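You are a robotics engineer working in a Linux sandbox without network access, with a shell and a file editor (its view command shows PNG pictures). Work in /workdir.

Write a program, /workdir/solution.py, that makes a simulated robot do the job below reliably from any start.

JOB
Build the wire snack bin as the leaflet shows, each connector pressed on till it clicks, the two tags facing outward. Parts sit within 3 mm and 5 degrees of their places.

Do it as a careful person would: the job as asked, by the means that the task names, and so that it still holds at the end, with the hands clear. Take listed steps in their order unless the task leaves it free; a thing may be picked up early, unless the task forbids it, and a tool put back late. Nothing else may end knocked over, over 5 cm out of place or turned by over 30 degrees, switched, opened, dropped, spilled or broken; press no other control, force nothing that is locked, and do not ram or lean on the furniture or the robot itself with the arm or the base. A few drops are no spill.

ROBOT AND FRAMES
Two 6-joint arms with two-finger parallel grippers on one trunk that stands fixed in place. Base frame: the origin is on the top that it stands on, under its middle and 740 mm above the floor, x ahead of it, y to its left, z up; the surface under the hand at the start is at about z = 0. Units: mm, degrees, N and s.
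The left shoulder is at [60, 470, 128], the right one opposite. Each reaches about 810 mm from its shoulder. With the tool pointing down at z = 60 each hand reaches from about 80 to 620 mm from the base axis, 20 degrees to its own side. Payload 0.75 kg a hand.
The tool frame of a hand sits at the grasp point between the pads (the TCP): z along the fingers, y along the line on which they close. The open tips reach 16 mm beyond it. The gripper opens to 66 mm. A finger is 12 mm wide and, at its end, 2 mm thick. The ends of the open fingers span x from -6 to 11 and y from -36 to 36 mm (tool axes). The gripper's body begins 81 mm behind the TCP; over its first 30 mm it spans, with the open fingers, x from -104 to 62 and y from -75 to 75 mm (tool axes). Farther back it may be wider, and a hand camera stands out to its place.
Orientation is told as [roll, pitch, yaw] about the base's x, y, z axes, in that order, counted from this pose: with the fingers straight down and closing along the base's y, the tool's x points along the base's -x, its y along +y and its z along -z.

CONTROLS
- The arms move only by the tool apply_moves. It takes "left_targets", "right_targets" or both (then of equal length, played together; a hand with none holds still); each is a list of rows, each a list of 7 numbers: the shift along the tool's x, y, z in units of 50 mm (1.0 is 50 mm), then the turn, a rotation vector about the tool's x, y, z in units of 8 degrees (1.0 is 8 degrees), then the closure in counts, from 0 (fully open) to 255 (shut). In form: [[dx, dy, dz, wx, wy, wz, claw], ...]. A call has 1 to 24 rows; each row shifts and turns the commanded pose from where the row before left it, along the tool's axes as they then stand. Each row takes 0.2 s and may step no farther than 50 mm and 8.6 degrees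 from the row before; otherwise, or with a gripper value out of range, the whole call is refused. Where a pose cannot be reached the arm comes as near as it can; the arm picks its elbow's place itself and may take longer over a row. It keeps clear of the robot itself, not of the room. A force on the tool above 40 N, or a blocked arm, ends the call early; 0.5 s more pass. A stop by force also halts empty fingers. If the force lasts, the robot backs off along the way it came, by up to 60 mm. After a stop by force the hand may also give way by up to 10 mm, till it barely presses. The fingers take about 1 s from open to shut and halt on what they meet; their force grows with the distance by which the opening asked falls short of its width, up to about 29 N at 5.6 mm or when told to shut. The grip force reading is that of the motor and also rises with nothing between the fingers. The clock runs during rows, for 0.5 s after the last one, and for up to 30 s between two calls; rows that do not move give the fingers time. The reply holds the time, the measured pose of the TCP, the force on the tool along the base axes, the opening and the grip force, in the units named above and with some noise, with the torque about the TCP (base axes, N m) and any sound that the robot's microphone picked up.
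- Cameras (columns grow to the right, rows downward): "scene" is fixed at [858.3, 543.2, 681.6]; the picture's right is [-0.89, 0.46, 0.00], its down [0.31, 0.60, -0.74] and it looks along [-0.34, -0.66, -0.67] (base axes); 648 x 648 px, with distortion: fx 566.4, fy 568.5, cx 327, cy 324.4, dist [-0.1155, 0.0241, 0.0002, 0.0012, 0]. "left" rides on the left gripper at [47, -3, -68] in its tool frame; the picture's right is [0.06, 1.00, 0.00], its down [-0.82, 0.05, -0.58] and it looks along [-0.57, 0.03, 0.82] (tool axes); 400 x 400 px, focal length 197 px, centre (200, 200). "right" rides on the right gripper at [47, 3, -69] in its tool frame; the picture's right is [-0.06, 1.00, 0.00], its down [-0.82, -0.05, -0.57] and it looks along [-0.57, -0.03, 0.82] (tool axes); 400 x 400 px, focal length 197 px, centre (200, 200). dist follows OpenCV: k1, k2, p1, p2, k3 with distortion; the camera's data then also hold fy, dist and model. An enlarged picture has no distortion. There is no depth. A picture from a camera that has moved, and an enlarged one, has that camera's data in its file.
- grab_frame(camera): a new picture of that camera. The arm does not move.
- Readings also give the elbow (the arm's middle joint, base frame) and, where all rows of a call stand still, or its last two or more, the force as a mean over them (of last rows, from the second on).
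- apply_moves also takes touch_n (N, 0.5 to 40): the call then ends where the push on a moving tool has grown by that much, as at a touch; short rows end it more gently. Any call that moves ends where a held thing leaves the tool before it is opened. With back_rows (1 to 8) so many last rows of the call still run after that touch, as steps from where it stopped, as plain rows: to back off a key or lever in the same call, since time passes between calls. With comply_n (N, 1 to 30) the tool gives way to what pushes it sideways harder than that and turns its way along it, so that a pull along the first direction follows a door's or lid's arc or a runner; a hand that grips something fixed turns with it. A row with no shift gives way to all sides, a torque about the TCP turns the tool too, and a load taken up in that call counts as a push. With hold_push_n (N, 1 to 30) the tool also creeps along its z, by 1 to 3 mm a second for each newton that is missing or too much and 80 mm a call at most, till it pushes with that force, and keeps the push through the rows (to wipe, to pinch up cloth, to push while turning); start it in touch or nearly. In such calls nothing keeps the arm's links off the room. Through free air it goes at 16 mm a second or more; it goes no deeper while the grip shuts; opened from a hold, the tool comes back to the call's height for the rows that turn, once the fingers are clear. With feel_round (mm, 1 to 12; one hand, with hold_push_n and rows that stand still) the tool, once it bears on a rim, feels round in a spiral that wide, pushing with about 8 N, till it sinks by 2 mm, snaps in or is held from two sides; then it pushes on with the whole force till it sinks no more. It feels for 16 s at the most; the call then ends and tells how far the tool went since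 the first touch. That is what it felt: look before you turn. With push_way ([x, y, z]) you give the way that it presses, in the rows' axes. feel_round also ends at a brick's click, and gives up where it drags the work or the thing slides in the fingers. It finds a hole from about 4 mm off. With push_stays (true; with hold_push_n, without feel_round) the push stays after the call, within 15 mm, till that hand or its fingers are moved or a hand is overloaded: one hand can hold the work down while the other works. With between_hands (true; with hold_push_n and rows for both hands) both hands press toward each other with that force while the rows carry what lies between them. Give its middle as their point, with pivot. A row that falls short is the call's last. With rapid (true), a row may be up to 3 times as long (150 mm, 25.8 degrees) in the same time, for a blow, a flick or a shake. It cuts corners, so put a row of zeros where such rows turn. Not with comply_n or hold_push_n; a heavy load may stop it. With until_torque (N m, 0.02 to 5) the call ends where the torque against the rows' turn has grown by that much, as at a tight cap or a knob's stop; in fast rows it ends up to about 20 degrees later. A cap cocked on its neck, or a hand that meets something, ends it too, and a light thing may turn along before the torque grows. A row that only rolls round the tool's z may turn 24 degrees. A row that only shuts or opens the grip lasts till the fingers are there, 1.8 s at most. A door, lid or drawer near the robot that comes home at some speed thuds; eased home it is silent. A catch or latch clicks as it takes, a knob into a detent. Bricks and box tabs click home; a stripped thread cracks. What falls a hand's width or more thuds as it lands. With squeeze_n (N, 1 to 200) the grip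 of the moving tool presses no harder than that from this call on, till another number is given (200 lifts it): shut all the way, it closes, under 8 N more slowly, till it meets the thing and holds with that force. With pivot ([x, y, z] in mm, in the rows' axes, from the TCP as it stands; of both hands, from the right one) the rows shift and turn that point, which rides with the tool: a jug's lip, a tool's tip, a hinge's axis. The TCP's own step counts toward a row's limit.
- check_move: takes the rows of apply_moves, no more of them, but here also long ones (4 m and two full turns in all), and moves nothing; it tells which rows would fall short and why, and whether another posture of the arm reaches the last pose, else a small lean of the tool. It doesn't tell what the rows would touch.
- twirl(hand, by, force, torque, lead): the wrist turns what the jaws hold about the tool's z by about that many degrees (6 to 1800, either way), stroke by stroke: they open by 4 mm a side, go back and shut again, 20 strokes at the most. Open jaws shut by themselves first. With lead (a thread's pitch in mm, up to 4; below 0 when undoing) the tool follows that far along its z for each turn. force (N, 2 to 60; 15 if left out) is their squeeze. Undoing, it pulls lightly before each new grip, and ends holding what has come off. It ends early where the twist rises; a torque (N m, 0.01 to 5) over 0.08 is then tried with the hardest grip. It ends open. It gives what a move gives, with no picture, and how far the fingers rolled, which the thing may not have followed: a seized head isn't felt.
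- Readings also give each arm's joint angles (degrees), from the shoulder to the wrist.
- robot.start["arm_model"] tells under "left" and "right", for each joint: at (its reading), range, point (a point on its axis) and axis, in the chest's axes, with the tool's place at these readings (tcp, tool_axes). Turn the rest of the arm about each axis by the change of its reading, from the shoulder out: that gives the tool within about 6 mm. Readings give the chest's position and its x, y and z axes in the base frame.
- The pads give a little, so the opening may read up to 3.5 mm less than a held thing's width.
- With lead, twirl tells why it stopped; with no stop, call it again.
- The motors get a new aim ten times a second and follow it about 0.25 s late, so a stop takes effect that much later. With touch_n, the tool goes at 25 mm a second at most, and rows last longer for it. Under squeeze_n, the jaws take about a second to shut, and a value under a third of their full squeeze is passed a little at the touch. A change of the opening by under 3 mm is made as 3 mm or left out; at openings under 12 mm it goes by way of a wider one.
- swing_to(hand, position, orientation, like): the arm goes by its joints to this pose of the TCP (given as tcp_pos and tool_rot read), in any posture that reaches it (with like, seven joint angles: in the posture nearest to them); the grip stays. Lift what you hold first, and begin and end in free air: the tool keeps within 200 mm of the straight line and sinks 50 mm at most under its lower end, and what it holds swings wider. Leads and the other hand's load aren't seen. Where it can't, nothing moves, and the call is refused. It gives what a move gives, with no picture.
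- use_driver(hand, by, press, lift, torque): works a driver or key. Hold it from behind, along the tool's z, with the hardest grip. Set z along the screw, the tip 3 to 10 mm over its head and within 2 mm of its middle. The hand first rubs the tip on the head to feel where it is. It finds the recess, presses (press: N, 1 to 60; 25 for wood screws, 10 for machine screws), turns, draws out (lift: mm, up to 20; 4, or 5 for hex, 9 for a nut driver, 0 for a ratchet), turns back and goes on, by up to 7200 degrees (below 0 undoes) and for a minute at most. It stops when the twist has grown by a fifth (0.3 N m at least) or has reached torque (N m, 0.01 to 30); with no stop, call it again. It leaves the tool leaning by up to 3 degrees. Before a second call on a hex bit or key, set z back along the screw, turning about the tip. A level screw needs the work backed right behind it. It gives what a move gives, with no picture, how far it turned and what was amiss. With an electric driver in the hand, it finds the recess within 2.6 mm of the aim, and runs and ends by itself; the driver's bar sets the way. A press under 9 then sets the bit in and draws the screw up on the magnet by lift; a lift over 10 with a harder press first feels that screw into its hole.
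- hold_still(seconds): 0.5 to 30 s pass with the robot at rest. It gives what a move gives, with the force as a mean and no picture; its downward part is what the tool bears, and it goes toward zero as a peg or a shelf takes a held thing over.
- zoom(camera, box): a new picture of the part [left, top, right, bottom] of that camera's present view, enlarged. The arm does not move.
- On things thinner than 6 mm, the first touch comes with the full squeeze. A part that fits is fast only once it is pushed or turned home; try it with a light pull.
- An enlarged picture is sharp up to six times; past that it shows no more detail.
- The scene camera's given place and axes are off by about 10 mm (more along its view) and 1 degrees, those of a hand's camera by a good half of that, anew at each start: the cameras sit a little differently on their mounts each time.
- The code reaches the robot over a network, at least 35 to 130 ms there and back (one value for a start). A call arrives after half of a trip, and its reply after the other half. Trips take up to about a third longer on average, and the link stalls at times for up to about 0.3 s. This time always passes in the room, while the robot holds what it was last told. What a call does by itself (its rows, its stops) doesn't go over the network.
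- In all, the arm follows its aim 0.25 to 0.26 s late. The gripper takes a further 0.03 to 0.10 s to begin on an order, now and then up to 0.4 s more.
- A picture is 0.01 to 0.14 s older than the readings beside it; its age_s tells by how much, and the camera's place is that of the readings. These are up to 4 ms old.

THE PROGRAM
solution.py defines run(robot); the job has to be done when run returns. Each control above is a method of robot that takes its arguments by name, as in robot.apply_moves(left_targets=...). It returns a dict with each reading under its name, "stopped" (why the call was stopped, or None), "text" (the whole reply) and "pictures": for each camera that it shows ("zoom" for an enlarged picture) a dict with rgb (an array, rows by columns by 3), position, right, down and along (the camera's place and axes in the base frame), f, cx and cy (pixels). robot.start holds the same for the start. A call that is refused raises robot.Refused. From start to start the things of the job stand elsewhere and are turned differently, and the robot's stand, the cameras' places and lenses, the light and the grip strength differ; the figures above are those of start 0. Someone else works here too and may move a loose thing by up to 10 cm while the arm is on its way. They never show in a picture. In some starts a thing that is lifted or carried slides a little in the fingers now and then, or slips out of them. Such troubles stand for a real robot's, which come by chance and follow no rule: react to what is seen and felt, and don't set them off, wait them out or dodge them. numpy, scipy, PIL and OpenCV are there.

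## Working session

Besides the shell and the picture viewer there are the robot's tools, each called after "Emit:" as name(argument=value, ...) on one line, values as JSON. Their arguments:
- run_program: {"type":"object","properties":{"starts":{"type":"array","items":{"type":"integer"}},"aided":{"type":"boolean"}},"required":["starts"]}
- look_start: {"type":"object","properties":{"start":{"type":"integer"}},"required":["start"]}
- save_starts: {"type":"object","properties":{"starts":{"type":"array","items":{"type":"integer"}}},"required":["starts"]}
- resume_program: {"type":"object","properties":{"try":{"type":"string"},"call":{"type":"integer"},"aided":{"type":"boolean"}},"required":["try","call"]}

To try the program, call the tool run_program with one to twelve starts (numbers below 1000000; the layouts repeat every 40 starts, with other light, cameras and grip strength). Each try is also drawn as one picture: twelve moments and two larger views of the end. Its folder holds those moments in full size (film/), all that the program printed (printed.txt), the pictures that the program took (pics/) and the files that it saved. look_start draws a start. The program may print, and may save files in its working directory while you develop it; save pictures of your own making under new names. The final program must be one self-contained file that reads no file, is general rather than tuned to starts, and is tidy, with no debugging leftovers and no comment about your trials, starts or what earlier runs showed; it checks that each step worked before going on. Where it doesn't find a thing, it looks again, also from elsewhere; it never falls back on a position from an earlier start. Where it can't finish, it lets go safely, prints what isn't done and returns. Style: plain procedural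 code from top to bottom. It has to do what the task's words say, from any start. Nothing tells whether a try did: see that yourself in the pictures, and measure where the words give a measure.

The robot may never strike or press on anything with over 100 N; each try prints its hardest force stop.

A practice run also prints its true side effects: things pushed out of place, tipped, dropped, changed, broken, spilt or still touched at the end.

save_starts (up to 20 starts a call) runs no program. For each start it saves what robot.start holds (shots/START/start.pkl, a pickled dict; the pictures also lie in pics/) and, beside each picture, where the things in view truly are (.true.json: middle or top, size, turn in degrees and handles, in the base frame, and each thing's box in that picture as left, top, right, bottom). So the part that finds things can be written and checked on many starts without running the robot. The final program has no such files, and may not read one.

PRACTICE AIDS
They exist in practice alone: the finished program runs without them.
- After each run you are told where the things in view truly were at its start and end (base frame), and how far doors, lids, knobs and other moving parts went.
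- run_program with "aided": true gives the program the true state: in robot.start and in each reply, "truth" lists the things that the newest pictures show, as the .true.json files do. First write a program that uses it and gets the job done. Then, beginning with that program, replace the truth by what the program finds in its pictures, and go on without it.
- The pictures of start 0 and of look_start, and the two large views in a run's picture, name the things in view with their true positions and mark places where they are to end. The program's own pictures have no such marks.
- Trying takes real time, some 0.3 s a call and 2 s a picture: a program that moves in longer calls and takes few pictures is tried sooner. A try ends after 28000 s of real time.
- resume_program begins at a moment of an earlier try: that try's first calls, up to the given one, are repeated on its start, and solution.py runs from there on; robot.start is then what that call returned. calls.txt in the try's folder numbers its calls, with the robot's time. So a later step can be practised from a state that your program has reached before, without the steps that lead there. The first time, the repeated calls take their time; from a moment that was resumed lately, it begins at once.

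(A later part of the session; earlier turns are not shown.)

```bash
cd /workdir && cat build.sh && wc -l src/*.py exp/e11.py exp/devlog.py && cat src/a_geom.py src/b_parts.py
```

```text
#!/bin/bash
# usage: build.sh EXP [RUN CALL]   (with RUN and CALL: embeds that checkpoint for resume_program)
cat src/*.py exp/devlog.py > solution.py
if [ -n "$2" ]; then python3 - "$2" "$3" >> solution.py <<'P'
import sys,base64,zlib,pickle
d=pickle.load(open(f'runs/{sys.argv[1]}/room_{int(sys.argv[2]):04d}.pkl','rb')); d.pop('grasps',None)
print('SAVED = %r'%base64.b64encode(zlib.compress(pickle.dumps(d))).decode())
P
else echo "SAVED = None" >> solution.py; fi
cat exp/$1.py >> solution.py
python3 -c "import ast;ast.parse(open('solution.py').read())"
  212 src/a_geom.py
  147 src/b_parts.py
  177 src/c_arm.py
  332 src/d_see.py
   98 src/e_path.py
  159 src/f_find.py
  121 src/g_survey.py
  186 src/h_plan.py
  252 src/i_act.py
   24 exp/e11.py
   63 exp/devlog.py
 1771 total
"""Builds the wire snack bin: seven grids into the floor, six connectors on top, two tags on the front.

Lengths are in mm, angles in degrees, poses are 4 x 4 matrices in the base frame.
"""
import itertools
import math
from types import SimpleNamespace

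import cv2
import numpy as np
from scipy.optimize import least_squares
from scipy.sparse import coo_matrix
from scipy.sparse.csgraph import dijkstra
from scipy.spatial.distance import cdist
from scipy.spatial.transform import Rotation

# ------------------------------------------------------------------ poses

EX, EY, EZ = np.eye(3)
ORIGIN = np.zeros(3)
TOOL_DOWN = np.diag([-1.0, 1.0, -1.0])
TO_RADIANS = np.array([1, 1, 1, math.pi / 180, math.pi / 180, math.pi / 180])


def length(v):
    return np.linalg.norm(v, axis=-1)


def unit(v):
    v = np.asarray(v, float)
    return v / np.maximum(length(v), 1e-9)[..., None]


def about(axis, degrees):
    """Rotation about axis 0, 1 or 2; several angles give several matrices."""
    angle = np.radians(degrees)
    R = np.zeros(np.shape(angle) + (3, 3))
    i, j = (axis + 1) % 3, (axis + 2) % 3
    R[..., axis, axis] = 1
    R[..., i, i] = R[..., j, j] = np.cos(angle)
    R[..., j, i] = np.sin(angle)
    R[..., i, j] = -R[..., j, i]
    return R


def turn(vector):
    """Rotation matrix of a rotation vector in radians."""
    return cv2.Rodrigues(np.array(vector, float))[0]


def turn_vector(R):
    return Rotation.from_matrix(R).as_rotvec()


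def pose(R=np.eye(3), p=ORIGIN):
    T = np.zeros(np.broadcast_shapes(np.shape(R)[:-2], np.shape(p)[:-1]) + (4, 4))
    T[..., :3, :3], T[..., :3, 3], T[..., 3, 3] = R, p, 1
    return T


def shift(x=0.0, y=0.0, z=0.0):
    return pose(p=(x, y, z))


def spin(axis, degrees):
    return pose(about(axis, degrees))


def inverse(T):
    R = np.swapaxes(T[..., :3, :3], -1, -2)
    return pose(R, -(R @ T[..., :3, 3:])[..., 0])


def carry(T, points):
    """Points moved by a pose, or by each of several poses."""
    moved = np.asarray(points, float) @ np.swapaxes(T[..., :3, :3], -1, -2)
    return moved + (T[..., None, :3, 3] if np.ndim(points) > 1 else T[..., :3, 3])


def nudge(step):
    """Pose of a step: shift in mm, then rotation vector in radians."""
    return pose(turn(step[3:]), step[:3])


def step_of(T):
    return np.concatenate([T[..., :3, 3], turn_vector(T[..., :3, :3])], axis=-1)


def apart(A, B):
    """Distance and angle between two poses."""
    step = step_of(inverse(A) @ B)
    return length(step[..., :3]), np.degrees(length(step[..., 3:]))


def blend(A, B, share):
    step = turn_vector(A[:3, :3].T @ B[:3, :3])
    return pose(A[:3, :3] @ turn(step * share), A[:3, 3] + share * (B[:3, 3] - A[:3, 3]))


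def bearing(v):
    return np.degrees(np.arctan2(v[..., 1], v[..., 0]))


def tool_pose(p, heading, tilt):
    """Fingers at p, pointing down and by `tilt` toward `heading`."""
    return pose(about(2, heading) @ about(1, -np.asarray(tilt)) @ TOOL_DOWN, p)


def every(*values):
    """All combinations of the given values, one array for each."""
    return [axis.ravel() for axis in np.meshgrid(*values, indexing="ij")]


# ------------------------------------------------------------------ the arms' build

SIDES = ("left", "right")
SIGN = {"left": -1.0, "right": 1.0}
SHOULDER = {"left": np.array([60.0, 470.0, 128.2]), "right": np.array([60.0, -470.0, 128.2])}
UPPER_ARM = np.array([60.0, 0.0, 300.0])
FOREARM, HAND = 300.0, 199.7
JOINT_LOW = np.array([-120.0, -70.0, 30.0, -130.0, 14.0, -168.0])
JOINT_HIGH = np.array([120.0, 65.0, 150.0, 130.0, 120.0, 168.0])


def chain(side, q):
    """Tool pose, and a point and the axis of each joint, at the joint angles q."""
    s = SIGN[side]
    waist = about(2, s * q[..., 0])
    elbow = SHOULDER[side] + waist @ about(1, q[..., 1]) @ UPPER_ARM
    forearm = waist @ about(1, q[..., 1] + q[..., 2])
    wrist = elbow + FOREARM * forearm[..., 2]
    rolled = forearm @ about(2, s * q[..., 3])
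    R = rolled @ about(1, q[..., 4]) @ about(2, s * q[..., 5])
    shoulder = np.broadcast_to(SHOULDER[side], elbow.shape)
    points = np.stack([shoulder, shoulder, elbow, wrist, wrist, wrist], axis=-2)
    axes = np.stack([s * waist[..., 2], waist[..., 1], waist[..., 1], s * forearm[..., 2], rolled[..., 1],
                     s * R[..., 2]], axis=-2)
    return pose(R, wrist + HAND * R[..., 2]), points, axes


def forward(side, q):
    return chain(side, q)[0]


def jacobian(side, q):
    """Motion of the TCP (base axes; mm, radians) for a radian of each joint."""
    T, points, axes = chain(side, q)
    return np.vstack([np.cross(axes, T[:3, 3] - points).T, axes.T])


def joints_for(side, T, like=None):
    """Joint angles for a tool pose, elbow up; NaN where it is too far."""
    s = SIGN[side]
    w = T[..., :3, 3] - HAND * T[..., :3, 2] - SHOULDER[side]
    upper = length(UPPER_ARM)
    cosine = (length(w) ** 2 - upper ** 2 - FOREARM ** 2) / (2 * upper * FOREARM)
    bend, kink = np.arccos(np.where(np.abs(cosine) > 1, np.nan, cosine)), math.atan2(UPPER_ARM[0], UPPER_ARM[2])
    lean = np.arctan2(length(w[..., :2]), w[..., 2]) - np.arctan2(FOREARM * np.sin(bend), upper + FOREARM * cosine)
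    waist, shoulder, elbow = bearing(w), np.degrees(lean - kink), np.degrees(bend + kink)
    M = np.swapaxes(about(2, waist) @ about(1, shoulder + elbow), -1, -2) @ T[..., :3, :3]
    pitch = np.degrees(np.arccos(np.clip(M[..., 2, 2], -1, 1)))
    q = np.stack([s * waist, shoulder, elbow, s * bearing(M[..., 2]), pitch,
                  s * bearing(M[..., 2, :] * [-1, 1, 1])], axis=-1)
    if like is not None:
        q[..., 3::2] += 360 * np.round((like[3::2] - q[..., 3::2]) / 360)
    return q


def posture_cost(q):
    """Infinite beyond the joints' working range; high near its ends and with the arm stretched out."""
    room_left = np.minimum(q - JOINT_LOW, JOINT_HIGH - q)
    cost = (np.maximum(1 - room_left / [20, 20, 30, 40, 25, 25], 0) ** 2) @ [1, 1, 4, 1, 2, 1]
    return np.where((room_left > 0).all(axis=-1), cost + np.abs(q[..., 5]) / 400, np.inf)


def finger_balls():
    """One finger as balls (x, y, z, radius), y counted from its pad."""
    balls = []
    for z in (14.5, 11, 7, 2, -4, -11, -19, -28, -39, -52, -67):
        back = 16 - z
        inner, outer = 0.096 * back, np.interp(back, (0, 46, 71), (2, 21, 26))
        radius = max((outer - inner) / 2, 1.4)
        low, high = -min(6 + 0.38 * back, 34) + radius, min(6 + 0.31 * back, 29) - radius
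        count = math.ceil((high - low) / max(4.5, 1.3 * radius)) + 1
        balls += [(x, inner + radius, z, radius) for x in np.linspace(low, high, count)]
    return np.array(balls)


FINGER = finger_balls()
PALM = np.array([(x, y, -94, 15.5) for x in (-23, -3, 17) for y in np.linspace(-63, 63, 7)]
                + [(-10, 0, -125, 35), (-10, 0, -160, 35), (-95, 0, -122, 33), (-55, 0, -110, 20),
                   (50, 0, -88, 16), (36, 0, -100, 14)])


def hand_balls(opening):
    finger = FINGER + [0, opening / 2, 0, 0]
    return np.vstack([finger, finger * [1, -1, 1, 1], PALM])


def moved_balls(T, balls):
    centres = carry(T, balls[..., :3])
    return np.concatenate([centres, np.broadcast_to(balls[..., 3:], centres.shape[:-1] + (1,))], axis=-1)


def arm_balls(side, q, hand):
    """The whole arm as balls: first those of `hand` (tool frame), then forearm and upper arm."""
    T, points, _ = chain(side, q)
    shoulder, elbow, wrist = points[..., 1:2, :], points[..., 2:3, :], points[..., 3:4, :]
    shares = np.linspace(0, 1, 7, endpoint=False)[:, None]
    links = np.concatenate([wrist + shares * (elbow - wrist), elbow + shares * (shoulder - elbow)], axis=-2)
    radii = np.broadcast_to(np.linspace(40, 54, 14)[:, None], links.shape[:-1] + (1,))
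    return np.concatenate([moved_balls(T, hand), np.concatenate([links, radii], axis=-1)], axis=-2)

# ------------------------------------------------------------------ the things on the table
# A shape has solids (to keep clear of), wires (dark lines: two ends and a radius), marks (points on
# wires and edges that pictures are matched to) and balls (its bulk while it is carried).

AT, ALONG, FACE_A, FACE_B, RADIUS, OUTLINE = slice(0, 3), slice(3, 6), slice(6, 9), slice(9, 12), 12, 13
BOARD_TOP = 9.0
FEET = [(x, y) for x in (-125.0, 0.0, 125.0) for y in (-62.5, 62.5)]


def solid(centre, half, is_round=False, opaque=True, R=np.eye(3)):
    return SimpleNamespace(pose=pose(R, centre), half=np.array(half, float), is_round=is_round, opaque=opaque)


def moved_wires(T, wires):
    return np.hstack([carry(T, wires[:, :3]), carry(T, wires[:, 3:6]), wires[:, 6:]])


def moved_marks(T, marks):
    turned = (marks[:, 3:12].reshape(-1, 3) @ T[:3, :3].T).reshape(-1, 9)
    return np.hstack([carry(T, marks[:, AT]), turned, marks[:, 12:]])


def wire_marks(wires):
    shares = [(cell + part) / 5 for cell in range(5) for part in (0.33, 0.67)]
    return [[*(w[:3] + share * (w[3:6] - w[:3])), *unit(w[3:6] - w[:3]), *[0] * 6, w[6], 0]
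            for w in wires for share in shares]


def box_marks(box, spacing, outline=False):
    marks = []
    for axis, a, b in itertools.product(range(3), (-1, 1), (-1, 1)):
        along, first, second = np.roll(np.eye(3), -axis, axis=0)
        count = math.ceil(2 * box.half[axis] / spacing)
        for share in (np.arange(count) + 0.5) * 2 / count - 1:
            point = box.pose[:3, 3] + box.half * (share * along + a * first + b * second)
            marks.append([*point, *along, *(a * first), *(b * second), 0, outline])
    return marks


def connector_marks():
    marks = []
    for angle in np.arange(0, 360, 7.5):
        out, around, _ = about(2, angle).T
        marks.append([*(17.7 * out + 9.7 * EZ), *around, *EZ, *out, 0, 0])
        if 20 < angle % 90 < 70:
            marks.append([*(18 * out - 10 * EZ), *around, *-EZ, *out, 0, 0])
        marks += [[*(18 * out + z * EZ), *EZ, *about(2, angle - 3.75)[:, 0], *about(2, angle + 3.75)[:, 0], 0, 1]
                  for z in (-7, -3.5, 0, 3.5, 7)]
        if angle % 90 == 0:
            marks += [[*(17.85 * out + y * around + z * EZ), *EZ, *out, *out, 0, 0]
                      for y in (-2.3, 2.3) for z in (-4, -2, 0, 2, 3.5)]
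            marks += [[*(18 * out + y * around + 5 * EZ), *around, *out, *out, 0, 0] for y in (-0.8, 0.8)]
    return marks


def shape(solids, wires=np.zeros((0, 7)), marks=(), balls=(), alike=(np.eye(4),)):
    """`alike` lists the turns that leave the shape as it is."""
    return SimpleNamespace(solids=solids, wires=wires, marks=np.array(wire_marks(wires) + list(marks), float),
                           balls=np.array(balls, float), alike=np.array(alike))


def make_shapes():
    lines = np.linspace(-56, 56, 6)
    grid = np.array([[*ends, 2 if abs(at) > 50 else 1] for at in lines
                     for ends in ((at, 0, -56, at, 0, 56), (-56, 0, at, 56, 0, at))], float)
    fine = np.linspace(-56, 56, 21)
    grid_balls = [(x, 0, z, 2) for i, x in enumerate(fine) for k, z in enumerate(fine)
                  if i % 20 == 0 or k % 20 == 0 or i % 4 == k % 4 == 0]
    floor = np.vstack([moved_wires(pose(about(0, 90), (x, 0, 2)), grid) for x in (-62.5, 62.5)])
    leaning = pose(about(1, -30.5), (0, 0, 1))
    panels = np.array([(0, y, low, 0, y, low + 130, 0.4) for y in np.linspace(-202, 202, 5) for low in (7, 137)]
                      + [(0, y, z, 0, y + 202, z, 0.4) for y in (-202, 0) for z in (7, 137, 267)], float)
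    board = solid((0, 0, BOARD_TOP / 2), (128, 88.5, BOARD_TOP / 2))
    fins = [solid((-98, y, 27.5), (2, 26.5, 18.5)) for y in (-45, 45)]
    rack = solid((0, 0, BOARD_TOP / 2), (139.5, 75, BOARD_TOP / 2))
    tag = [solid((0, 0, 15.5), (22, 5.5, 5.5)), solid((0, -4, -5.5), (22, 1.5, 15.5)), solid((0, 4, 2), (22, 1.5, 8))]
    tag_balls = [(x, y, z, 1.5) for x in np.linspace(-20.5, 20.5, 7)
                 for y, low in ((-4, -19.5), (4, -4.5)) for z in np.linspace(low, 19.5, 6)]
    rim = [(*about(2, angle)[:2, 0] * 15, z, 3) for angle in range(0, 360, 20) for z in (-7, 0, 7)]
    return {
        "grid": shape([solid(ORIGIN, (58, 2, 58), opaque=False)], grid, balls=grid_balls,
                      alike=[spin(1, a) @ spin(2, b) for a in (0, 90, 180, 270) for b in (0, 180)]),
        "floor": shape([solid((0, 0, 2), (121, 58, 2), opaque=False)]
                       + [solid((x, y, 10), (18, 18, 10), is_round=True) for x, y in FEET], floor,
                       balls=[(x, y, 19, 18) for x in np.linspace(-125, 125, 11) for y in (-62.5, -21, 21, 62.5)]),
        "connector": shape([solid(ORIGIN, (18, 18, 10), is_round=True)], marks=connector_marks(),
                           balls=rim + [(0, 0, 0, 10)], alike=spin(2, (0, 90, 180, 270))),
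        "tag": shape(tag, marks=[mark for box in tag for mark in box_marks(box, 4, True)], balls=tag_balls),
        "rack": shape([rack] + [solid((0, y, 19), (135, 7, 10)) for y in (-56, 56)], marks=box_marks(rack, 25, True)),
        "board": shape([board] + fins, marks=box_marks(board, 16, True) + [mark for fin in fins for mark in box_marks(fin, 9)
                                                             if mark[2] > BOARD_TOP + 1]),
        "leaflet": shape([solid(carry(leaning, (-25, 0, 148)), (25, 211, 150), R=leaning[:3, :3]),
                          solid((-135, 0, 55), (60, 211, 55))], moved_wires(leaning, panels)),
    }


SHAPES = make_shapes()
LETTERING = solid((0, -5.5, -5.5), (18, 0.2, 4))
RACK_SLOTS = [pose(about(2, 90), (37.0 * place, 0, 67)) for place in range(-3, 4)]

# The places of the parts in the floor's frame, in the leaflet's order; the front is toward -y.
GRID_SEATS = ([shift(x, 62.5, 63) for x in (-62.5, 62.5)] + [pose(about(2, 90), (x, 0, 63)) for x in (0, -125, 125)]
              + [shift(x, -62.5, 63) for x in (-62.5, 62.5)])
CONNECTOR_SEATS = [shift(x, y, 116) for x, y in FEET]
TAG_SEATS = {"sweet": shift(-62.5, -62.5, 111), "salty": shift(62.5, -62.5, 111)}


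def new_thing(kind, T, word=None, base=None):
    """`base` is the thing that it is fitted to and moves with, `word` is what a tag says."""
    return SimpleNamespace(kind=kind, shape=SHAPES[kind], pose=T, word=word, base=base, seat=None, clicked=False)


def move_thing(room, thing, T):
    change = T @ inverse(thing.pose)
    for part in room.things:
        if part.base is thing:
            part.pose = change @ part.pose
    thing.pose = T


def others(room, *things):
    return [thing for thing in room.things if all(thing is not left_out for left_out in things)]


def solids_of(things, opaque_only=False):
    """The robot's post and the things' solids as arrays: poses, half sizes, roundness."""
    listed = [(thing.pose @ s.pose, s.half, s.is_round) for thing in things for s in thing.shape.solids
              if s.opaque or not opaque_only]
    return [np.array(column) for column in zip((shift(z=900), (30, 30, 900), True), *listed)]


def gaps(solids, balls, plenty=60.0, table=True):
    """The gap between each ball and the nearest solid or the table."""
    flat = balls.reshape(-1, 4)
    gap = np.minimum(flat[:, 2] - flat[:, 3], plenty) if table else np.full(len(flat), float(plenty))
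    reach = cdist(solids[0][:, :3, 3], flat[:, :3]) - flat[:, 3]
    for T, half, is_round, away in zip(*solids, reach):
        near = np.flatnonzero(away < np.linalg.norm(half) + gap)
        if len(near):
            local = np.abs((flat[near, :3] - T[:3, 3]) @ T[:3, :3])
            if is_round:
                local[:, 0], local[:, 1] = length(local[:, :2]), 0
            beyond = local - half
            distance = length(np.maximum(beyond, 0)) + np.minimum(beyond.max(axis=1), 0)
            gap[near] = np.minimum(gap[near], distance - flat[near, 3])
    return gap.reshape(balls.shape[:-1])
```

```bash
cd /workdir && cat src/c_arm.py src/d_see.py
```

```text
# ------------------------------------------------------------------ moving the arms
# arm.q holds the true joint angles (reading plus calibrated offset), arm.aim the angles commanded.

STIFFNESS = np.radians([130.0, 250.0, 230.0, 70.0, 70.0, 70.0])  # N m for a degree
FULL_OPENING = 66.0


class Setback(Exception):
    """A step did not work; the text says what was amiss."""


def read_pose(reply, side):
    turned = Rotation.from_euler("xyz", reply[side + "_tool_rot"], degrees=True)
    return pose(turned.as_matrix() @ TOOL_DOWN, reply[side + "_tcp_pos"])


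def camera_pose(picture):
    u, _, vt = np.linalg.svd(np.array([picture["right"], picture["down"], picture["along"]], float).T)
    return pose(u @ vt, picture["position"])


def new_arm(start, side):
    tool = read_pose(start, side)
    mount = inverse(tool) @ camera_pose(start["pictures"][side])
    read = joints_for(side, tool, np.delete(start[side + "_joint angles"], 2))
    return SimpleNamespace(side=side, offset=np.zeros(6), q=read, tool=tool, aim=read, slack=np.zeros(6),
                           told_mount=mount, mount=mount, opening=FULL_OPENING, width=FULL_OPENING,
                           force=np.zeros(3), held=None, grip=None)


def take_in(room, reply):
    """Notes a reply's readings; what a hand holds goes with it."""
    for side, arm in room.arms.items():
        like = np.delete(reply[side + "_joint angles"], 2)
        read = joints_for(side, read_pose(reply, side), like)
        if not np.abs(read - like).max() < 3:
            read = like
        arm.q = read + arm.offset
        arm.tool = forward(side, arm.q)
        arm.width = reply[side + "_gripper_width"]
        arm.force = np.array(reply.get(side + "_mean force", reply[side + "_ft_force"]))
        if arm.held is not None:
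            arm.held.pose = arm.tool @ arm.grip
    room.clicks += any(sound in reply["text"].lower() for sound in ("snap", "click"))


def give(side, q):
    """How far each joint sags under the arm's weight, and how far friction lets it lag, in degrees."""
    sag = 0.0028 * np.linalg.norm((chain(side, q)[1][3] - SHOULDER[side])[:2])
    return np.array([0, sag, 0.45, 0, 0, 0]), np.array([0.15, 0.25 + 0.5 * sag, 0.27, 0.1, 0.15, 0.12])


def aim_for(arm, q, slack):
    sag, lag = give(arm.side, q)
    return q - arm.offset - sag + slack * lag


def strain(arm):
    """The part of the command that neither sag nor friction accounts for."""
    return arm.aim - aim_for(arm, arm.q, arm.slack)


def resync(room, arm):
    """Makes the robot's commanded pose and ours the same again, where the arm now stands."""
    arm.aim, arm.slack = aim_for(arm, arm.q, 0), np.zeros(6)
    T = forward(arm.side, arm.aim)
    angles = Rotation.from_matrix(T[:3, :3] @ TOOL_DOWN).as_euler("xyz", degrees=True)
    try:
        take_in(room, room.robot.swing_to(hand=arm.side, position=T[:3, 3].tolist(), orientation=angles.tolist(),
                                          like=np.insert(arm.aim, 2, 0).tolist()))
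    except room.robot.Refused:
        arm.aim = arm.q - arm.offset


def play(room, arm, aims, rest=1):
    """Sends the command through a list of joint angles, then lets `rest` rows pass."""
    claw = float(round(255 * (1 - arm.opening / FULL_OPENING)))
    rows, before, start = [], arm.q, arm.aim
    for aim in aims:
        line = forward(arm.side, np.linspace(arm.aim, aim, 13))
        far, wide = apart(line[:-1], line[1:])
        count = math.ceil(max(12 * far.max() / 40, 12 * wide.max() / 8, np.abs(aim - arm.aim).max() / 9, 0.5))
        line = forward(arm.side, np.linspace(arm.aim, aim, count + 1))
        steps = step_of(inverse(line[:-1]) @ line[1:]) / TO_RADIANS / [50, 50, 50, 8, 8, 8]
        rows += [step + [claw] for step in steps.tolist()]
        arm.aim = aim
    rows += [[0.0] * 6 + [claw]] * rest
    for first in range(0, len(rows), 24):
        reply = room.robot.apply_moves(**{arm.side + "_targets": rows[first:first + 24]})
        take_in(room, reply)
        if reply["stopped"]:
            resync(room, arm)
            raise Setback(f"the {arm.side} arm was stopped: {reply['stopped']}")
    taken_up = (arm.aim - start) - (arm.q - before)
    arm.slack = np.clip(arm.slack + taken_up / give(arm.side, arm.q)[1], -1, 1)


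def follow(room, arm, path, keep=1.0, rest=1):
    """Leads the arm through true joint angles, making up for sag and friction.
    With keep = 1 the error that is left over from the last move is made up for as well."""
    extra, slack, last, aims = keep * strain(arm), arm.slack, arm.q, []
    for q in path:
        way = q - last
        slack = slack + (np.sign(way) - slack) * np.minimum(np.abs(way) / 0.08, np.where(np.abs(way) > 1, 1, 0.75))
        aims.append(aim_for(arm, q, slack) + extra)
        last = q
    before = arm.q
    play(room, arm, aims, rest)
    arm.slack = np.where(np.abs(arm.q - before) > 0.5, slack, arm.slack)


def line_to(arm, T):
    """Joint angles along the straight line from the tool's pose to T."""
    far, wide = apart(arm.tool, T)
    count = math.ceil(max(far / 20, wide / 6, 0.5))
    path = [joints_for(arm.side, blend(arm.tool, T, (i + 1) / count), arm.q) for i in range(count)]
    if np.isnan(path).any():
        raise Setback(f"the {arm.side} arm cannot reach that far")
    return path


def glide(room, arm, T, rest=1):
    path = line_to(arm, T)
    follow(room, arm, path, keep=1.0 if len(path) < 3 else 0.0, rest=rest)


def miss(arm, T, point):
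    """From where the tool-frame `point` is to where it would be with the tool at T."""
    return carry(T, point) - carry(arm.tool, point)


def settle(room, arm, T, way, point=(0, 0, 0), across=0.6, along=2.0, tries=7):
    """Corrects the pose till the tool-frame `point` is within `across` mm of the line through its goal."""
    for _ in range(tries):
        off = miss(arm, T, point)
        if np.linalg.norm(np.cross(off, way)) < across and abs(off @ way) < along and apart(arm.tool, T)[1] < 0.6:
            return
        glide(room, arm, T)


def stretch(arm, since):
    """How far (base axes, mm) the command has run ahead of the tool since the strain was `since`."""
    return jacobian(arm.side, arm.q)[:3] @ np.radians(strain(arm) - since)


def ease_to(room, arm, T, way, point=(0, 0, 0), step=3.0, near=0.7, limit=9.0):
    """Goes to T along `way` in short, corrected steps, till it is there or held up; gives the mm still to go."""
    free = strain(arm)
    for _ in range(int(miss(arm, T, point) @ way / step) + 9):
        left = miss(arm, T, point) @ way
        if left < near or np.linalg.norm(stretch(arm, free)) > limit:
            break
        glide(room, arm, shift(*(-way * max(left - step, 0))) @ T)
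    return miss(arm, T, point) @ way


def relax(room, arm):
    """Takes the push off whatever the tool bears on."""
    play(room, arm, [aim_for(arm, arm.q, 0)])
    arm.slack = np.zeros(6)


def push(room, arm, T, force):
    """One step toward pushing with `force` (base axes, N), the tool turned as in T."""
    J = jacobian(arm.side, arm.q)
    lacking = force + arm.force
    lacking *= min(1.0, 5.0 / max(np.linalg.norm(lacking), 1e-6))
    twist = np.concatenate([np.zeros(3), turn_vector(T[:3, :3] @ arm.tool[:3, :3].T)])
    change = J[:3].T @ lacking / 1000 / STIFFNESS + 0.7 * np.degrees(np.linalg.solve(J, twist))
    play(room, arm, [arm.aim + change], rest=2)


def set_fingers(room, arm, opening):
    rows = 2 + math.ceil(abs(opening - arm.width) / 13)
    arm.opening = opening
    play(room, arm, [], rest=rows)

# ------------------------------------------------------------------ pictures

WORK_MIDDLE, WORK_HALF = np.array([480.0, 30.0, 0.0]), np.array([260.0, 540.0])  # the table within reach
TURNS = 12  # directions in which lines are looked for
RESTING = (15, 15, 0.6, 0.2, 0.2, 8)  # doubt (mm, degrees) about the pose of a thing that stands on the table
LOOSE = (15, 15, 15, 15, 15, 15)


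def eye_of(room, camera):
    return room.scene_pose if camera == "scene" else room.arms[camera].tool @ room.arms[camera].mount


def new_view(room, camera, picture):
    """A picture with its camera's true pose, and the robot as it stood in it."""
    rgb = cv2.GaussianBlur(picture["rgb"].astype(np.float32), (0, 0), 0.7)
    T = eye_of(room, camera)
    robot = np.vstack([arm_balls(side, arm.q, hand_balls(arm.width)) for side, arm in room.arms.items()])
    robot = robot[length(robot[:, :3] - T[:3, 3]) > robot[:, 3] + 8]
    view = SimpleNamespace(camera=camera, rgb=rgb, logs=np.log(rgb + 12), gray=np.log(rgb.mean(axis=2) + 12),
                           taken_at=T, pose=T, doubt=np.array([1, 1, 1, 0.1, 0.1, 0.1]) * (2 if camera == "scene" else 1), f=picture["f"],
                           centre=np.array([picture["cx"], picture["cy"]]) - 0.5, size=len(rgb), robot=robot, maps={})
    if camera not in room.white:
        room.white[camera] = table_colour(view)
    view.white = room.white[camera]
    return view


def look(room, camera, middle, half):
    """An enlarged picture of what lies within `half` mm of a point."""
    lens = room.lenses[camera]
    local = carry(inverse(eye_of(room, camera)), middle)
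    slope = local[:2] / max(local[2], 1)
    size, bend = len(lens["rgb"]), 1 + lens.get("dist", [0])[0] * min(slope @ slope, 1)
    reach = round(np.clip(lens["f"] * half * (1 + slope @ slope) / length(local), size / 12 + 0.5, size / 2 - 1))
    x, y = np.clip([lens["cx"], lens["cy"]] + lens["f"] * slope * bend, reach, size - reach).round().astype(int).tolist()
    reply = room.robot.zoom(camera=camera, box=[x - reach, y - reach, x + reach, y + reach])
    return new_view(room, camera, reply["pictures"]["zoom"])


def table_colour(view):
    """The colour in which this camera shows the white table."""
    pixels = np.stack(np.meshgrid(*[np.linspace(2, view.size - 3, 50)] * 2), axis=-1)
    on_table = (np.abs(spot_at(view, pixels, 0) - WORK_MIDDLE)[..., :2] < 0.8 * WORK_HALF).all(axis=-1)
    colours = sample(view.rgb, pixels)[on_table | (on_table.sum() < 50)]
    return np.median(colours[colours.min(axis=1) >= np.percentile(colours.min(axis=1), 55)], axis=0)


def project(view, points):
    """Pixels of base-frame points, and how many pixels a mm spans there."""
    local = carry(inverse(view.pose), points)
    scale = view.f / np.maximum(local[..., 2], 1.0)
    return view.centre + local[..., :2] * scale[..., None], scale


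def sample(image, pixels):
    return cv2.remap(image, pixels.astype(np.float32), None, cv2.INTER_LINEAR, borderMode=cv2.BORDER_REPLICATE)


def depths(solids, eye, rays, shrink=0.0):
    """How far along each ray from the eye each solid begins; infinite where the ray misses it."""
    poses, halves, is_round = solids
    halves = halves[:, None] - shrink
    start, ray = carry(inverse(poses), eye)[:, None], rays @ poses[:, :3, :3] + 1e-9
    near, far = (-np.sign(ray) * halves - start) / ray, (np.sign(ray) * halves - start) / ray
    start, ray = start[is_round, :, :2], ray[is_round, :, :2]
    a, b = (ray ** 2).sum(-1), (ray * start).sum(-1)
    root = np.sqrt(np.maximum(b * b - a * ((start ** 2).sum(-1) - halves[is_round, :, 0] ** 2), 0))
    near[is_round, :, :2], far[is_round, :, :2] = ((-b - root) / a)[..., None], ((-b + root) / a)[..., None]
    near = np.maximum(np.maximum(near[..., 0], near[..., 1]), np.maximum(near[..., 2], 0))
    return np.where(near + 1e-3 < np.minimum(np.minimum(far[..., 0], far[..., 1]), far[..., 2]), near, np.inf)


def free_sight(eye, rays, solids, balls):
    """How far the eye sees along each ray before a solid or a ball is in the way."""
    to_ball = balls[:, :3] - eye
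    ahead = to_ball @ rays.T
    grazed = (ahead > 0) & ((to_ball ** 2).sum(-1)[:, None] - ahead ** 2 < (balls[:, 3:] + 1.5) ** 2)
    return np.minimum(depths(solids, eye, rays, 0.6).min(axis=0), np.where(grazed, ahead, np.inf).min(axis=0))


def in_sight(eye, points, solids, balls):
    return free_sight(eye, unit(points - eye), solids, balls) > length(points - eye) - 1.5


def rays_through(view, pixels):
    local = np.concatenate([(pixels - view.centre) / view.f, np.ones(pixels.shape[:-1] + (1,))], axis=-1)
    return unit(local) @ view.pose[:3, :3].T


def spot_at(view, pixels, height):
    """Where the rays through the pixels come down to that height."""
    rays = rays_through(view, pixels)
    return view.pose[:3, 3] + rays * ((height - view.pose[2, 3]) / np.minimum(rays[..., 2], -1e-3))[..., None]


def facing(eye, marks):
    """Which marks face the eye; marks of an outline count only where they are one."""
    toward = unit(eye[..., None, :] - marks[:, AT])
    a, b = (marks[:, FACE_A] * toward).sum(-1), (marks[:, FACE_B] * toward).sum(-1)
    flat = (marks[:, FACE_A] == marks[:, FACE_B]).all(axis=1)
    edge = np.where(marks[:, OUTLINE] > 0, a * b < 0, np.maximum(a, b) > np.where(flat, 0.3, 0.05))
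    return (edge | (marks[:, RADIUS] > 0)) & (np.abs((marks[:, ALONG] * toward).sum(-1)) < 0.95)


def visible(view, marks, solids):
    pixels, _ = project(view, marks[:, AT])
    eye = view.pose[:3, 3]
    shown = facing(eye, marks) & (pixels > 4).all(axis=1) & (pixels < view.size - 5).all(axis=1)
    shown &= (marks[:, AT] - eye) @ view.pose[:3, 2] > 25
    if shown.any():
        shown[shown] = in_sight(eye, marks[shown, AT], solids, view.robot)
    return shown


def unmistakable(view, marks, wires, reach):
    """Which marks have no other wire within the reach of the search, except hidden behind their own."""
    wires = wires[(carry(inverse(view.pose), wires[:, :6].reshape(-1, 3))[:, 2] > 20).reshape(-1, 2).all(axis=1)]
    pixels, scale = project(view, marks[:, AT])
    along = unit(project(view, marks[:, AT] + marks[:, ALONG])[0] - pixels)
    (first, first_scale), (last, last_scale) = project(view, wires[:, :3]), project(view, wires[:, 3:6])
    way = unit(last - first)
    ahead = pixels @ way.T - (first * way).sum(1)
    aside = np.abs(pixels @ (way[:, ::-1] * [1, -1]).T - (first * way[:, ::-1] * [1, -1]).sum(1))
    share = np.clip(ahead / np.maximum(length(last - first), 1e-6), 0, 1)
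    wire_scale = first_scale + share * (last_scale - first_scale)
    half, parallel, is_wire = wires[:, 6] * wire_scale, np.abs(along @ way.T) > 0.8, marks[:, RADIUS, None] > 0
    gap = np.hypot(aside, ahead - share * length(last - first)) - half - 1
    near = gap < np.where(parallel, ((marks[:, RADIUS] + 0.6 * reach) * scale)[:, None], 0.5)
    harmless = np.where(is_wire, parallel & (aside + half < ((marks[:, RADIUS] + 0.6) * scale)[:, None]),
                        wire_scale < 0.97 * scale[:, None])
    return ~(near & ~harmless).any(axis=1)


def tint(view, word):
    """How much each pixel has the colour of that tag; above 0.5 it is the tag's."""
    if word not in view.maps:
        red, green, blue = np.moveaxis(view.rgb / view.white, 2, 0)
        if word == "sweet":
            strength = (red + blue - 2 * green) / (0.3 + 0.7 * red) / 0.4
        else:
            strength = 0.5 + ((green - blue) / (0.6 + 0.4 * green) - 0.25) / 0.16
        view.maps[word] = np.clip(strength, 0, 1).astype(np.float32)
    return view.maps[word]


def measure(view, marks, reach, word):
    """Looks across each mark for its wire or edge. Gives the pixels found, the directions across and which count."""
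    pixels, scale = project(view, marks[:, AT])
    along = unit(project(view, marks[:, AT] + marks[:, ALONG])[0] - pixels)
    across = along[:, ::-1] * [1, -1]
    outward = project(view, marks[:, AT] + marks[:, FACE_A] + marks[:, FACE_B])[0] - pixels
    across *= np.where((across * outward).sum(1) < 0, -1, 1)[:, None]
    shares = np.linspace(-1, 1, 25)
    span = np.maximum(reach * scale, 1.5)[:, None]
    gap = np.maximum(np.maximum(0.2 * scale, 0.8)[:, None], span / 12)

    def rise(image, offset):
        line = pixels[:, None] + across[:, None] * (span * shares + offset)[..., None]
        beside, step = (along * np.maximum(0.6 * scale, 1)[:, None])[:, None], (across * gap)[:, None]
        return sum(sample(image, line + k * beside + step) - sample(image, line + k * beside - step)
                   for k in (-1, 0, 1)) / 3

    if word:
        strength = np.maximum(-rise(tint(view, word), 0), 0) / 3
    else:
        half = np.maximum(marks[:, RADIUS] * scale, 1.0)[:, None]
        dark = np.sqrt(np.maximum(-rise(view.gray, -half), 0) * np.maximum(rise(view.gray, half), 0))
        strength = np.where(marks[:, RADIUS, None] > 0, dark, length(rise(view.logs, 0)) / 1.7)
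    best = np.argmax(np.sqrt(strength) * np.exp(-0.4 * shares ** 2), axis=1)
    rows, peak = np.arange(len(best)), np.clip(best, 1, len(shares) - 2)
    for _ in range(3):
        peak = np.clip(peak + np.argmax([strength[rows, peak + k] for k in (-1, 0, 1)], axis=0) - 1, 1, len(shares) - 2)
    before, top, after = (strength[rows, peak + k] for k in (-1, 0, 1))
    fraction = np.clip(0.5 * (before - after) / np.minimum(before - 2 * top + after, -1e-9), -1, 1)
    found = pixels + across * span * (shares[peak] + fraction / 12)[:, None]
    return found, across, (top > 0.045) & (top >= before) & (top >= after)


def marks_of(room, thing, apart_from=()):
    """The marks of a thing and of the grids fitted to it, in its own frame."""
    parts = [part for part in others(room, *apart_from) if part.base is thing and part.kind == "grid"]
    return np.vstack([thing.shape.marks] + [moved_marks(inverse(thing.pose) @ part.pose, part.shape.marks)
                                            for part in parts])


def observe(room, views, things, marks, reach):
    """What each view shows of each thing's marks."""
    scene = others(room, *things) + list(things)
    solids = solids_of(scene, opaque_only=True)
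    wires = np.vstack([moved_wires(thing.pose, thing.shape.wires) for thing in scene])
    sightings = []
    for (v, view), (t, thing) in itertools.product(enumerate(views), enumerate(things)):
        placed = moved_marks(thing.pose, marks[t])
        shown = visible(view, placed, solids)
        if shown.any():
            shown[shown] = unmistakable(view, placed[shown], wires, reach)
        if shown.any():
            found, across, counts = measure(view, placed[shown], reach, thing.word)
            sightings.append(SimpleNamespace(view=v, thing=t, points=marks[t][shown, AT], found=found,
                                             across=across, counts=counts))
    return sightings


def fit(room, views, things, doubts, reaches=(4, 2, 1), anchor=None):
    """Moves the things, and the cameras as far as their poses are in doubt, till the marks lie on what the
    views show. The camera `anchor` stays. Gives for each thing how many marks show and which share fits."""
    marks = [marks_of(room, thing, things) for thing in things]
    doubts = list(doubts) + [view.doubt * (0.2 if view.camera == anchor else 1) for view in views]
    stiffness = ((np.array(doubts) * TO_RADIANS) ** -2).ravel()
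    first_poses = [thing.pose for thing in things]
    steps = np.array([np.zeros(6)] * len(things) + [step_of(inverse(view.taken_at) @ view.pose) for view in views])
    for reach in reaches:
        sightings = observe(room, views, things, marks, reach)
        for _ in range(4):
            H, b = np.diag(stiffness), -stiffness * steps.ravel()
            for seen in sightings:
                view, M = views[seen.view], inverse(views[seen.view].pose) @ things[seen.thing].pose
                local = carry(M, seen.points)
                scale = view.f / local[:, 2]
                error = ((seen.found - view.centre - local[:, :2] * scale[:, None]) * seen.across).sum(1)
                pull = np.c_[seen.across, -(seen.across * local[:, :2]).sum(1) / local[:, 2]] * scale[:, None]
                own = pull @ M[:3, :3]
                J = np.c_[own, np.cross(seen.points, own), -pull, -np.cross(local, pull)]
                weight = seen.counts / (1 + (error / np.maximum(0.45 * reach * scale, 0.6)) ** 2) ** 2
                weight /= np.maximum(0.4, 0.3 * scale) ** 2
                at = np.r_[6 * seen.thing + np.arange(6), 6 * (len(things) + seen.view) + np.arange(6)]
                H[np.ix_(at, at)] += J.T @ (J * weight[:, None])
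                b[at] += J.T @ (weight * error)
                seen.fits = seen.counts & (np.abs(error) < np.maximum(0.55 * scale, 0.7))
            steps += np.linalg.solve(H, b).reshape(-1, 6)
            for t, thing in sorted(enumerate(things), key=lambda pair: pair[1].base is not None):
                move_thing(room, thing, first_poses[t] @ nudge(steps[t]))
            for view, step in zip(views, steps[len(things):]):
                view.pose = view.taken_at @ nudge(step)
    fits = [np.concatenate([[]] + [seen.fits for seen in sightings if seen.thing == t]) for t in range(len(things))]
    return [(len(each), each.sum() / max(len(each), 1)) for each in fits]


# ------------------------------------------------------------------ searching a picture


def line_maps(view, wires, scale):
    """For each direction, how strongly a dark wire (or else an edge) runs through or near each pixel."""
    key = (wires, round(2 * math.log2(scale)))
    if key not in view.maps:
        blur = max((1.2 if wires else 0.7) * scale, 0.6)
        image = cv2.GaussianBlur(view.gray if wires else view.logs, (0, 0), blur)
        orders = ((2, 0), (1, 1), (0, 2)) if wires else ((1, 0), (0, 1))
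        slopes = [cv2.Sobel(image, cv2.CV_32F, *order) for order in orders]
        power = []
        for angle in np.arange(TURNS) * math.pi / TURNS:
            x, y = -math.sin(angle), math.cos(angle)
            if wires:
                power.append((x * x * slopes[0] + 2 * x * y * slopes[1] + y * y * slopes[2]) * (blur ** 2 + 1) / 0.5)
            else:
                power.append(np.sqrt(cv2.transform((x * slopes[0] + y * slopes[1]) ** 2, np.ones((1, 3))))
                             * math.hypot(blur, 1) / 1.6)
        maps = []
        for k in range(TURNS):
            lines = np.clip(power[k] - np.abs(power[k - TURNS // 2]), 0, 1)
            lines = cv2.GaussianBlur(lines, (0, 0), max(scale, 0.7))
            maps.append((lines - 0.7 * cv2.blur(lines, (int(20 * scale) | 1,) * 2)).astype(np.float16))
        view.maps[key] = np.array(maps)
    return view.maps[key]


def line_strength(view, maps, points, directions):
    pixels, _ = project(view, points)
    way = np.round(bearing(project(view, points + directions)[0] - pixels) * TURNS / 180).astype(int) % TURNS
    inside = ((pixels > 0) & (pixels < view.size - 1)).all(axis=-1)
    column, row = np.moveaxis(np.clip(np.round(pixels), 0, view.size - 1).astype(int), -1, 0)
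    return maps[way, row, column].astype(np.float32) * inside


def best_pose(room, views, thing, poses):
    """The one among nearby poses at which the thing's marks meet the most lines."""
    solids, marks = solids_of(others(room, thing), opaque_only=True), thing.shape.marks
    total = np.zeros(len(poses))
    for view in views:
        eye = view.pose[:3, 3]
        shown = facing(carry(inverse(poses), eye), marks) & in_sight(eye, carry(thing.pose, marks[:, AT]), solids, view.robot)
        maps = line_maps(view, thing.kind == "grid", project(view, thing.pose[:3, 3])[1])
        directions = marks[:, ALONG] @ np.swapaxes(poses[:, :3, :3], 1, 2)
        total += (line_strength(view, maps, carry(poses, marks[:, AT]), directions) * shown).sum(axis=1)
    return poses[np.argmax(total)]


def locate(room, views, thing, doubt=RESTING, reach=9.0):
    """Slides each picture till the thing's marks meet the most lines, and fits it from there, in the first
    camera's frame."""
    marks = moved_marks(thing.pose, marks_of(room, thing))
    x, y = every(*[np.arange(-reach, reach + 0.1, 0.75)] * 2)
    for view in views:
        shown = marks[visible(view, marks, solids_of(room.things, opaque_only=True))]
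        slides, total = np.c_[x, y] @ view.pose[:3, :2].T, np.zeros(len(x))
        for wires in set(shown[:, RADIUS] > 0):
            some = shown[(shown[:, RADIUS] > 0) == wires]
            maps = line_maps(view, wires, np.median(project(view, some[:, AT])[1]))
            total += line_strength(view, maps, some[:, AT] - slides[:, None], some[:, ALONG]).sum(axis=1)
        view.pose = pose(p=slides[np.argmax((total + 1) * (1 - 0.02 * np.hypot(x, y)))]) @ view.pose
    return fit(room, views, [thing], [doubt], (3, 2, 1.2), views[0].camera)[0]


def sweep(view, marks, stances, middle, half, step, count):
    """Slides the marks, in each of the given stances, over a part of the table; gives the best poses."""
    cells = np.ceil(np.array(half) / step).astype(int)
    pad = math.ceil(length(marks[:, AT]).max() / step) + 1
    x, y = (middle[i] + step * np.arange(-cells[i] - pad, cells[i] + pad + 1) for i in range(2))
    table = np.stack([*np.meshgrid(x, y, indexing="ij"), np.zeros((len(x), len(y)))], axis=-1)
    scale = project(view, np.array([middle[0], middle[1], 0]))[1]
    layers, scores = {}, []
    for stance in stances:
        placed = moved_marks(stance, marks)
        placed = placed[facing(view.pose[:3, 3] - [middle[0], middle[1], 0], placed)]
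        heights = np.round(placed[:, 2] / step).astype(int)
        ways = np.round(placed[:, ALONG] * np.where(placed[:, ALONG] @ [1, 0.01, 3] < 0, -4, 4)[:, None]).astype(int)
        total = np.zeros(2 * cells + 1, np.float32)
        for (i, k), height, way, radius in zip(np.round(placed[:, :2] / step).astype(int) + pad, heights, ways,
                                               placed[:, RADIUS]):
            key = (bool(radius > 0), height, *way)
            if key not in layers:
                layers[key] = line_strength(view, line_maps(view, key[0], scale), table + height * step * EZ, way / 4)
            total += layers[key][i:i + total.shape[0], k:k + total.shape[1]]
        scores.append(total / max(len(placed), 1))
    scores, found = np.array(scores), []
    spots = table[pad:-pad, pad:-pad]
    for _ in range(count):
        stance, i, k = np.unravel_index(np.argmax(scores), scores.shape)
        found.append(shift(*spots[i, k]) @ stances[stance])
        scores[:, length(spots - spots[i, k]) < 8 * step] = -1
    return found
```

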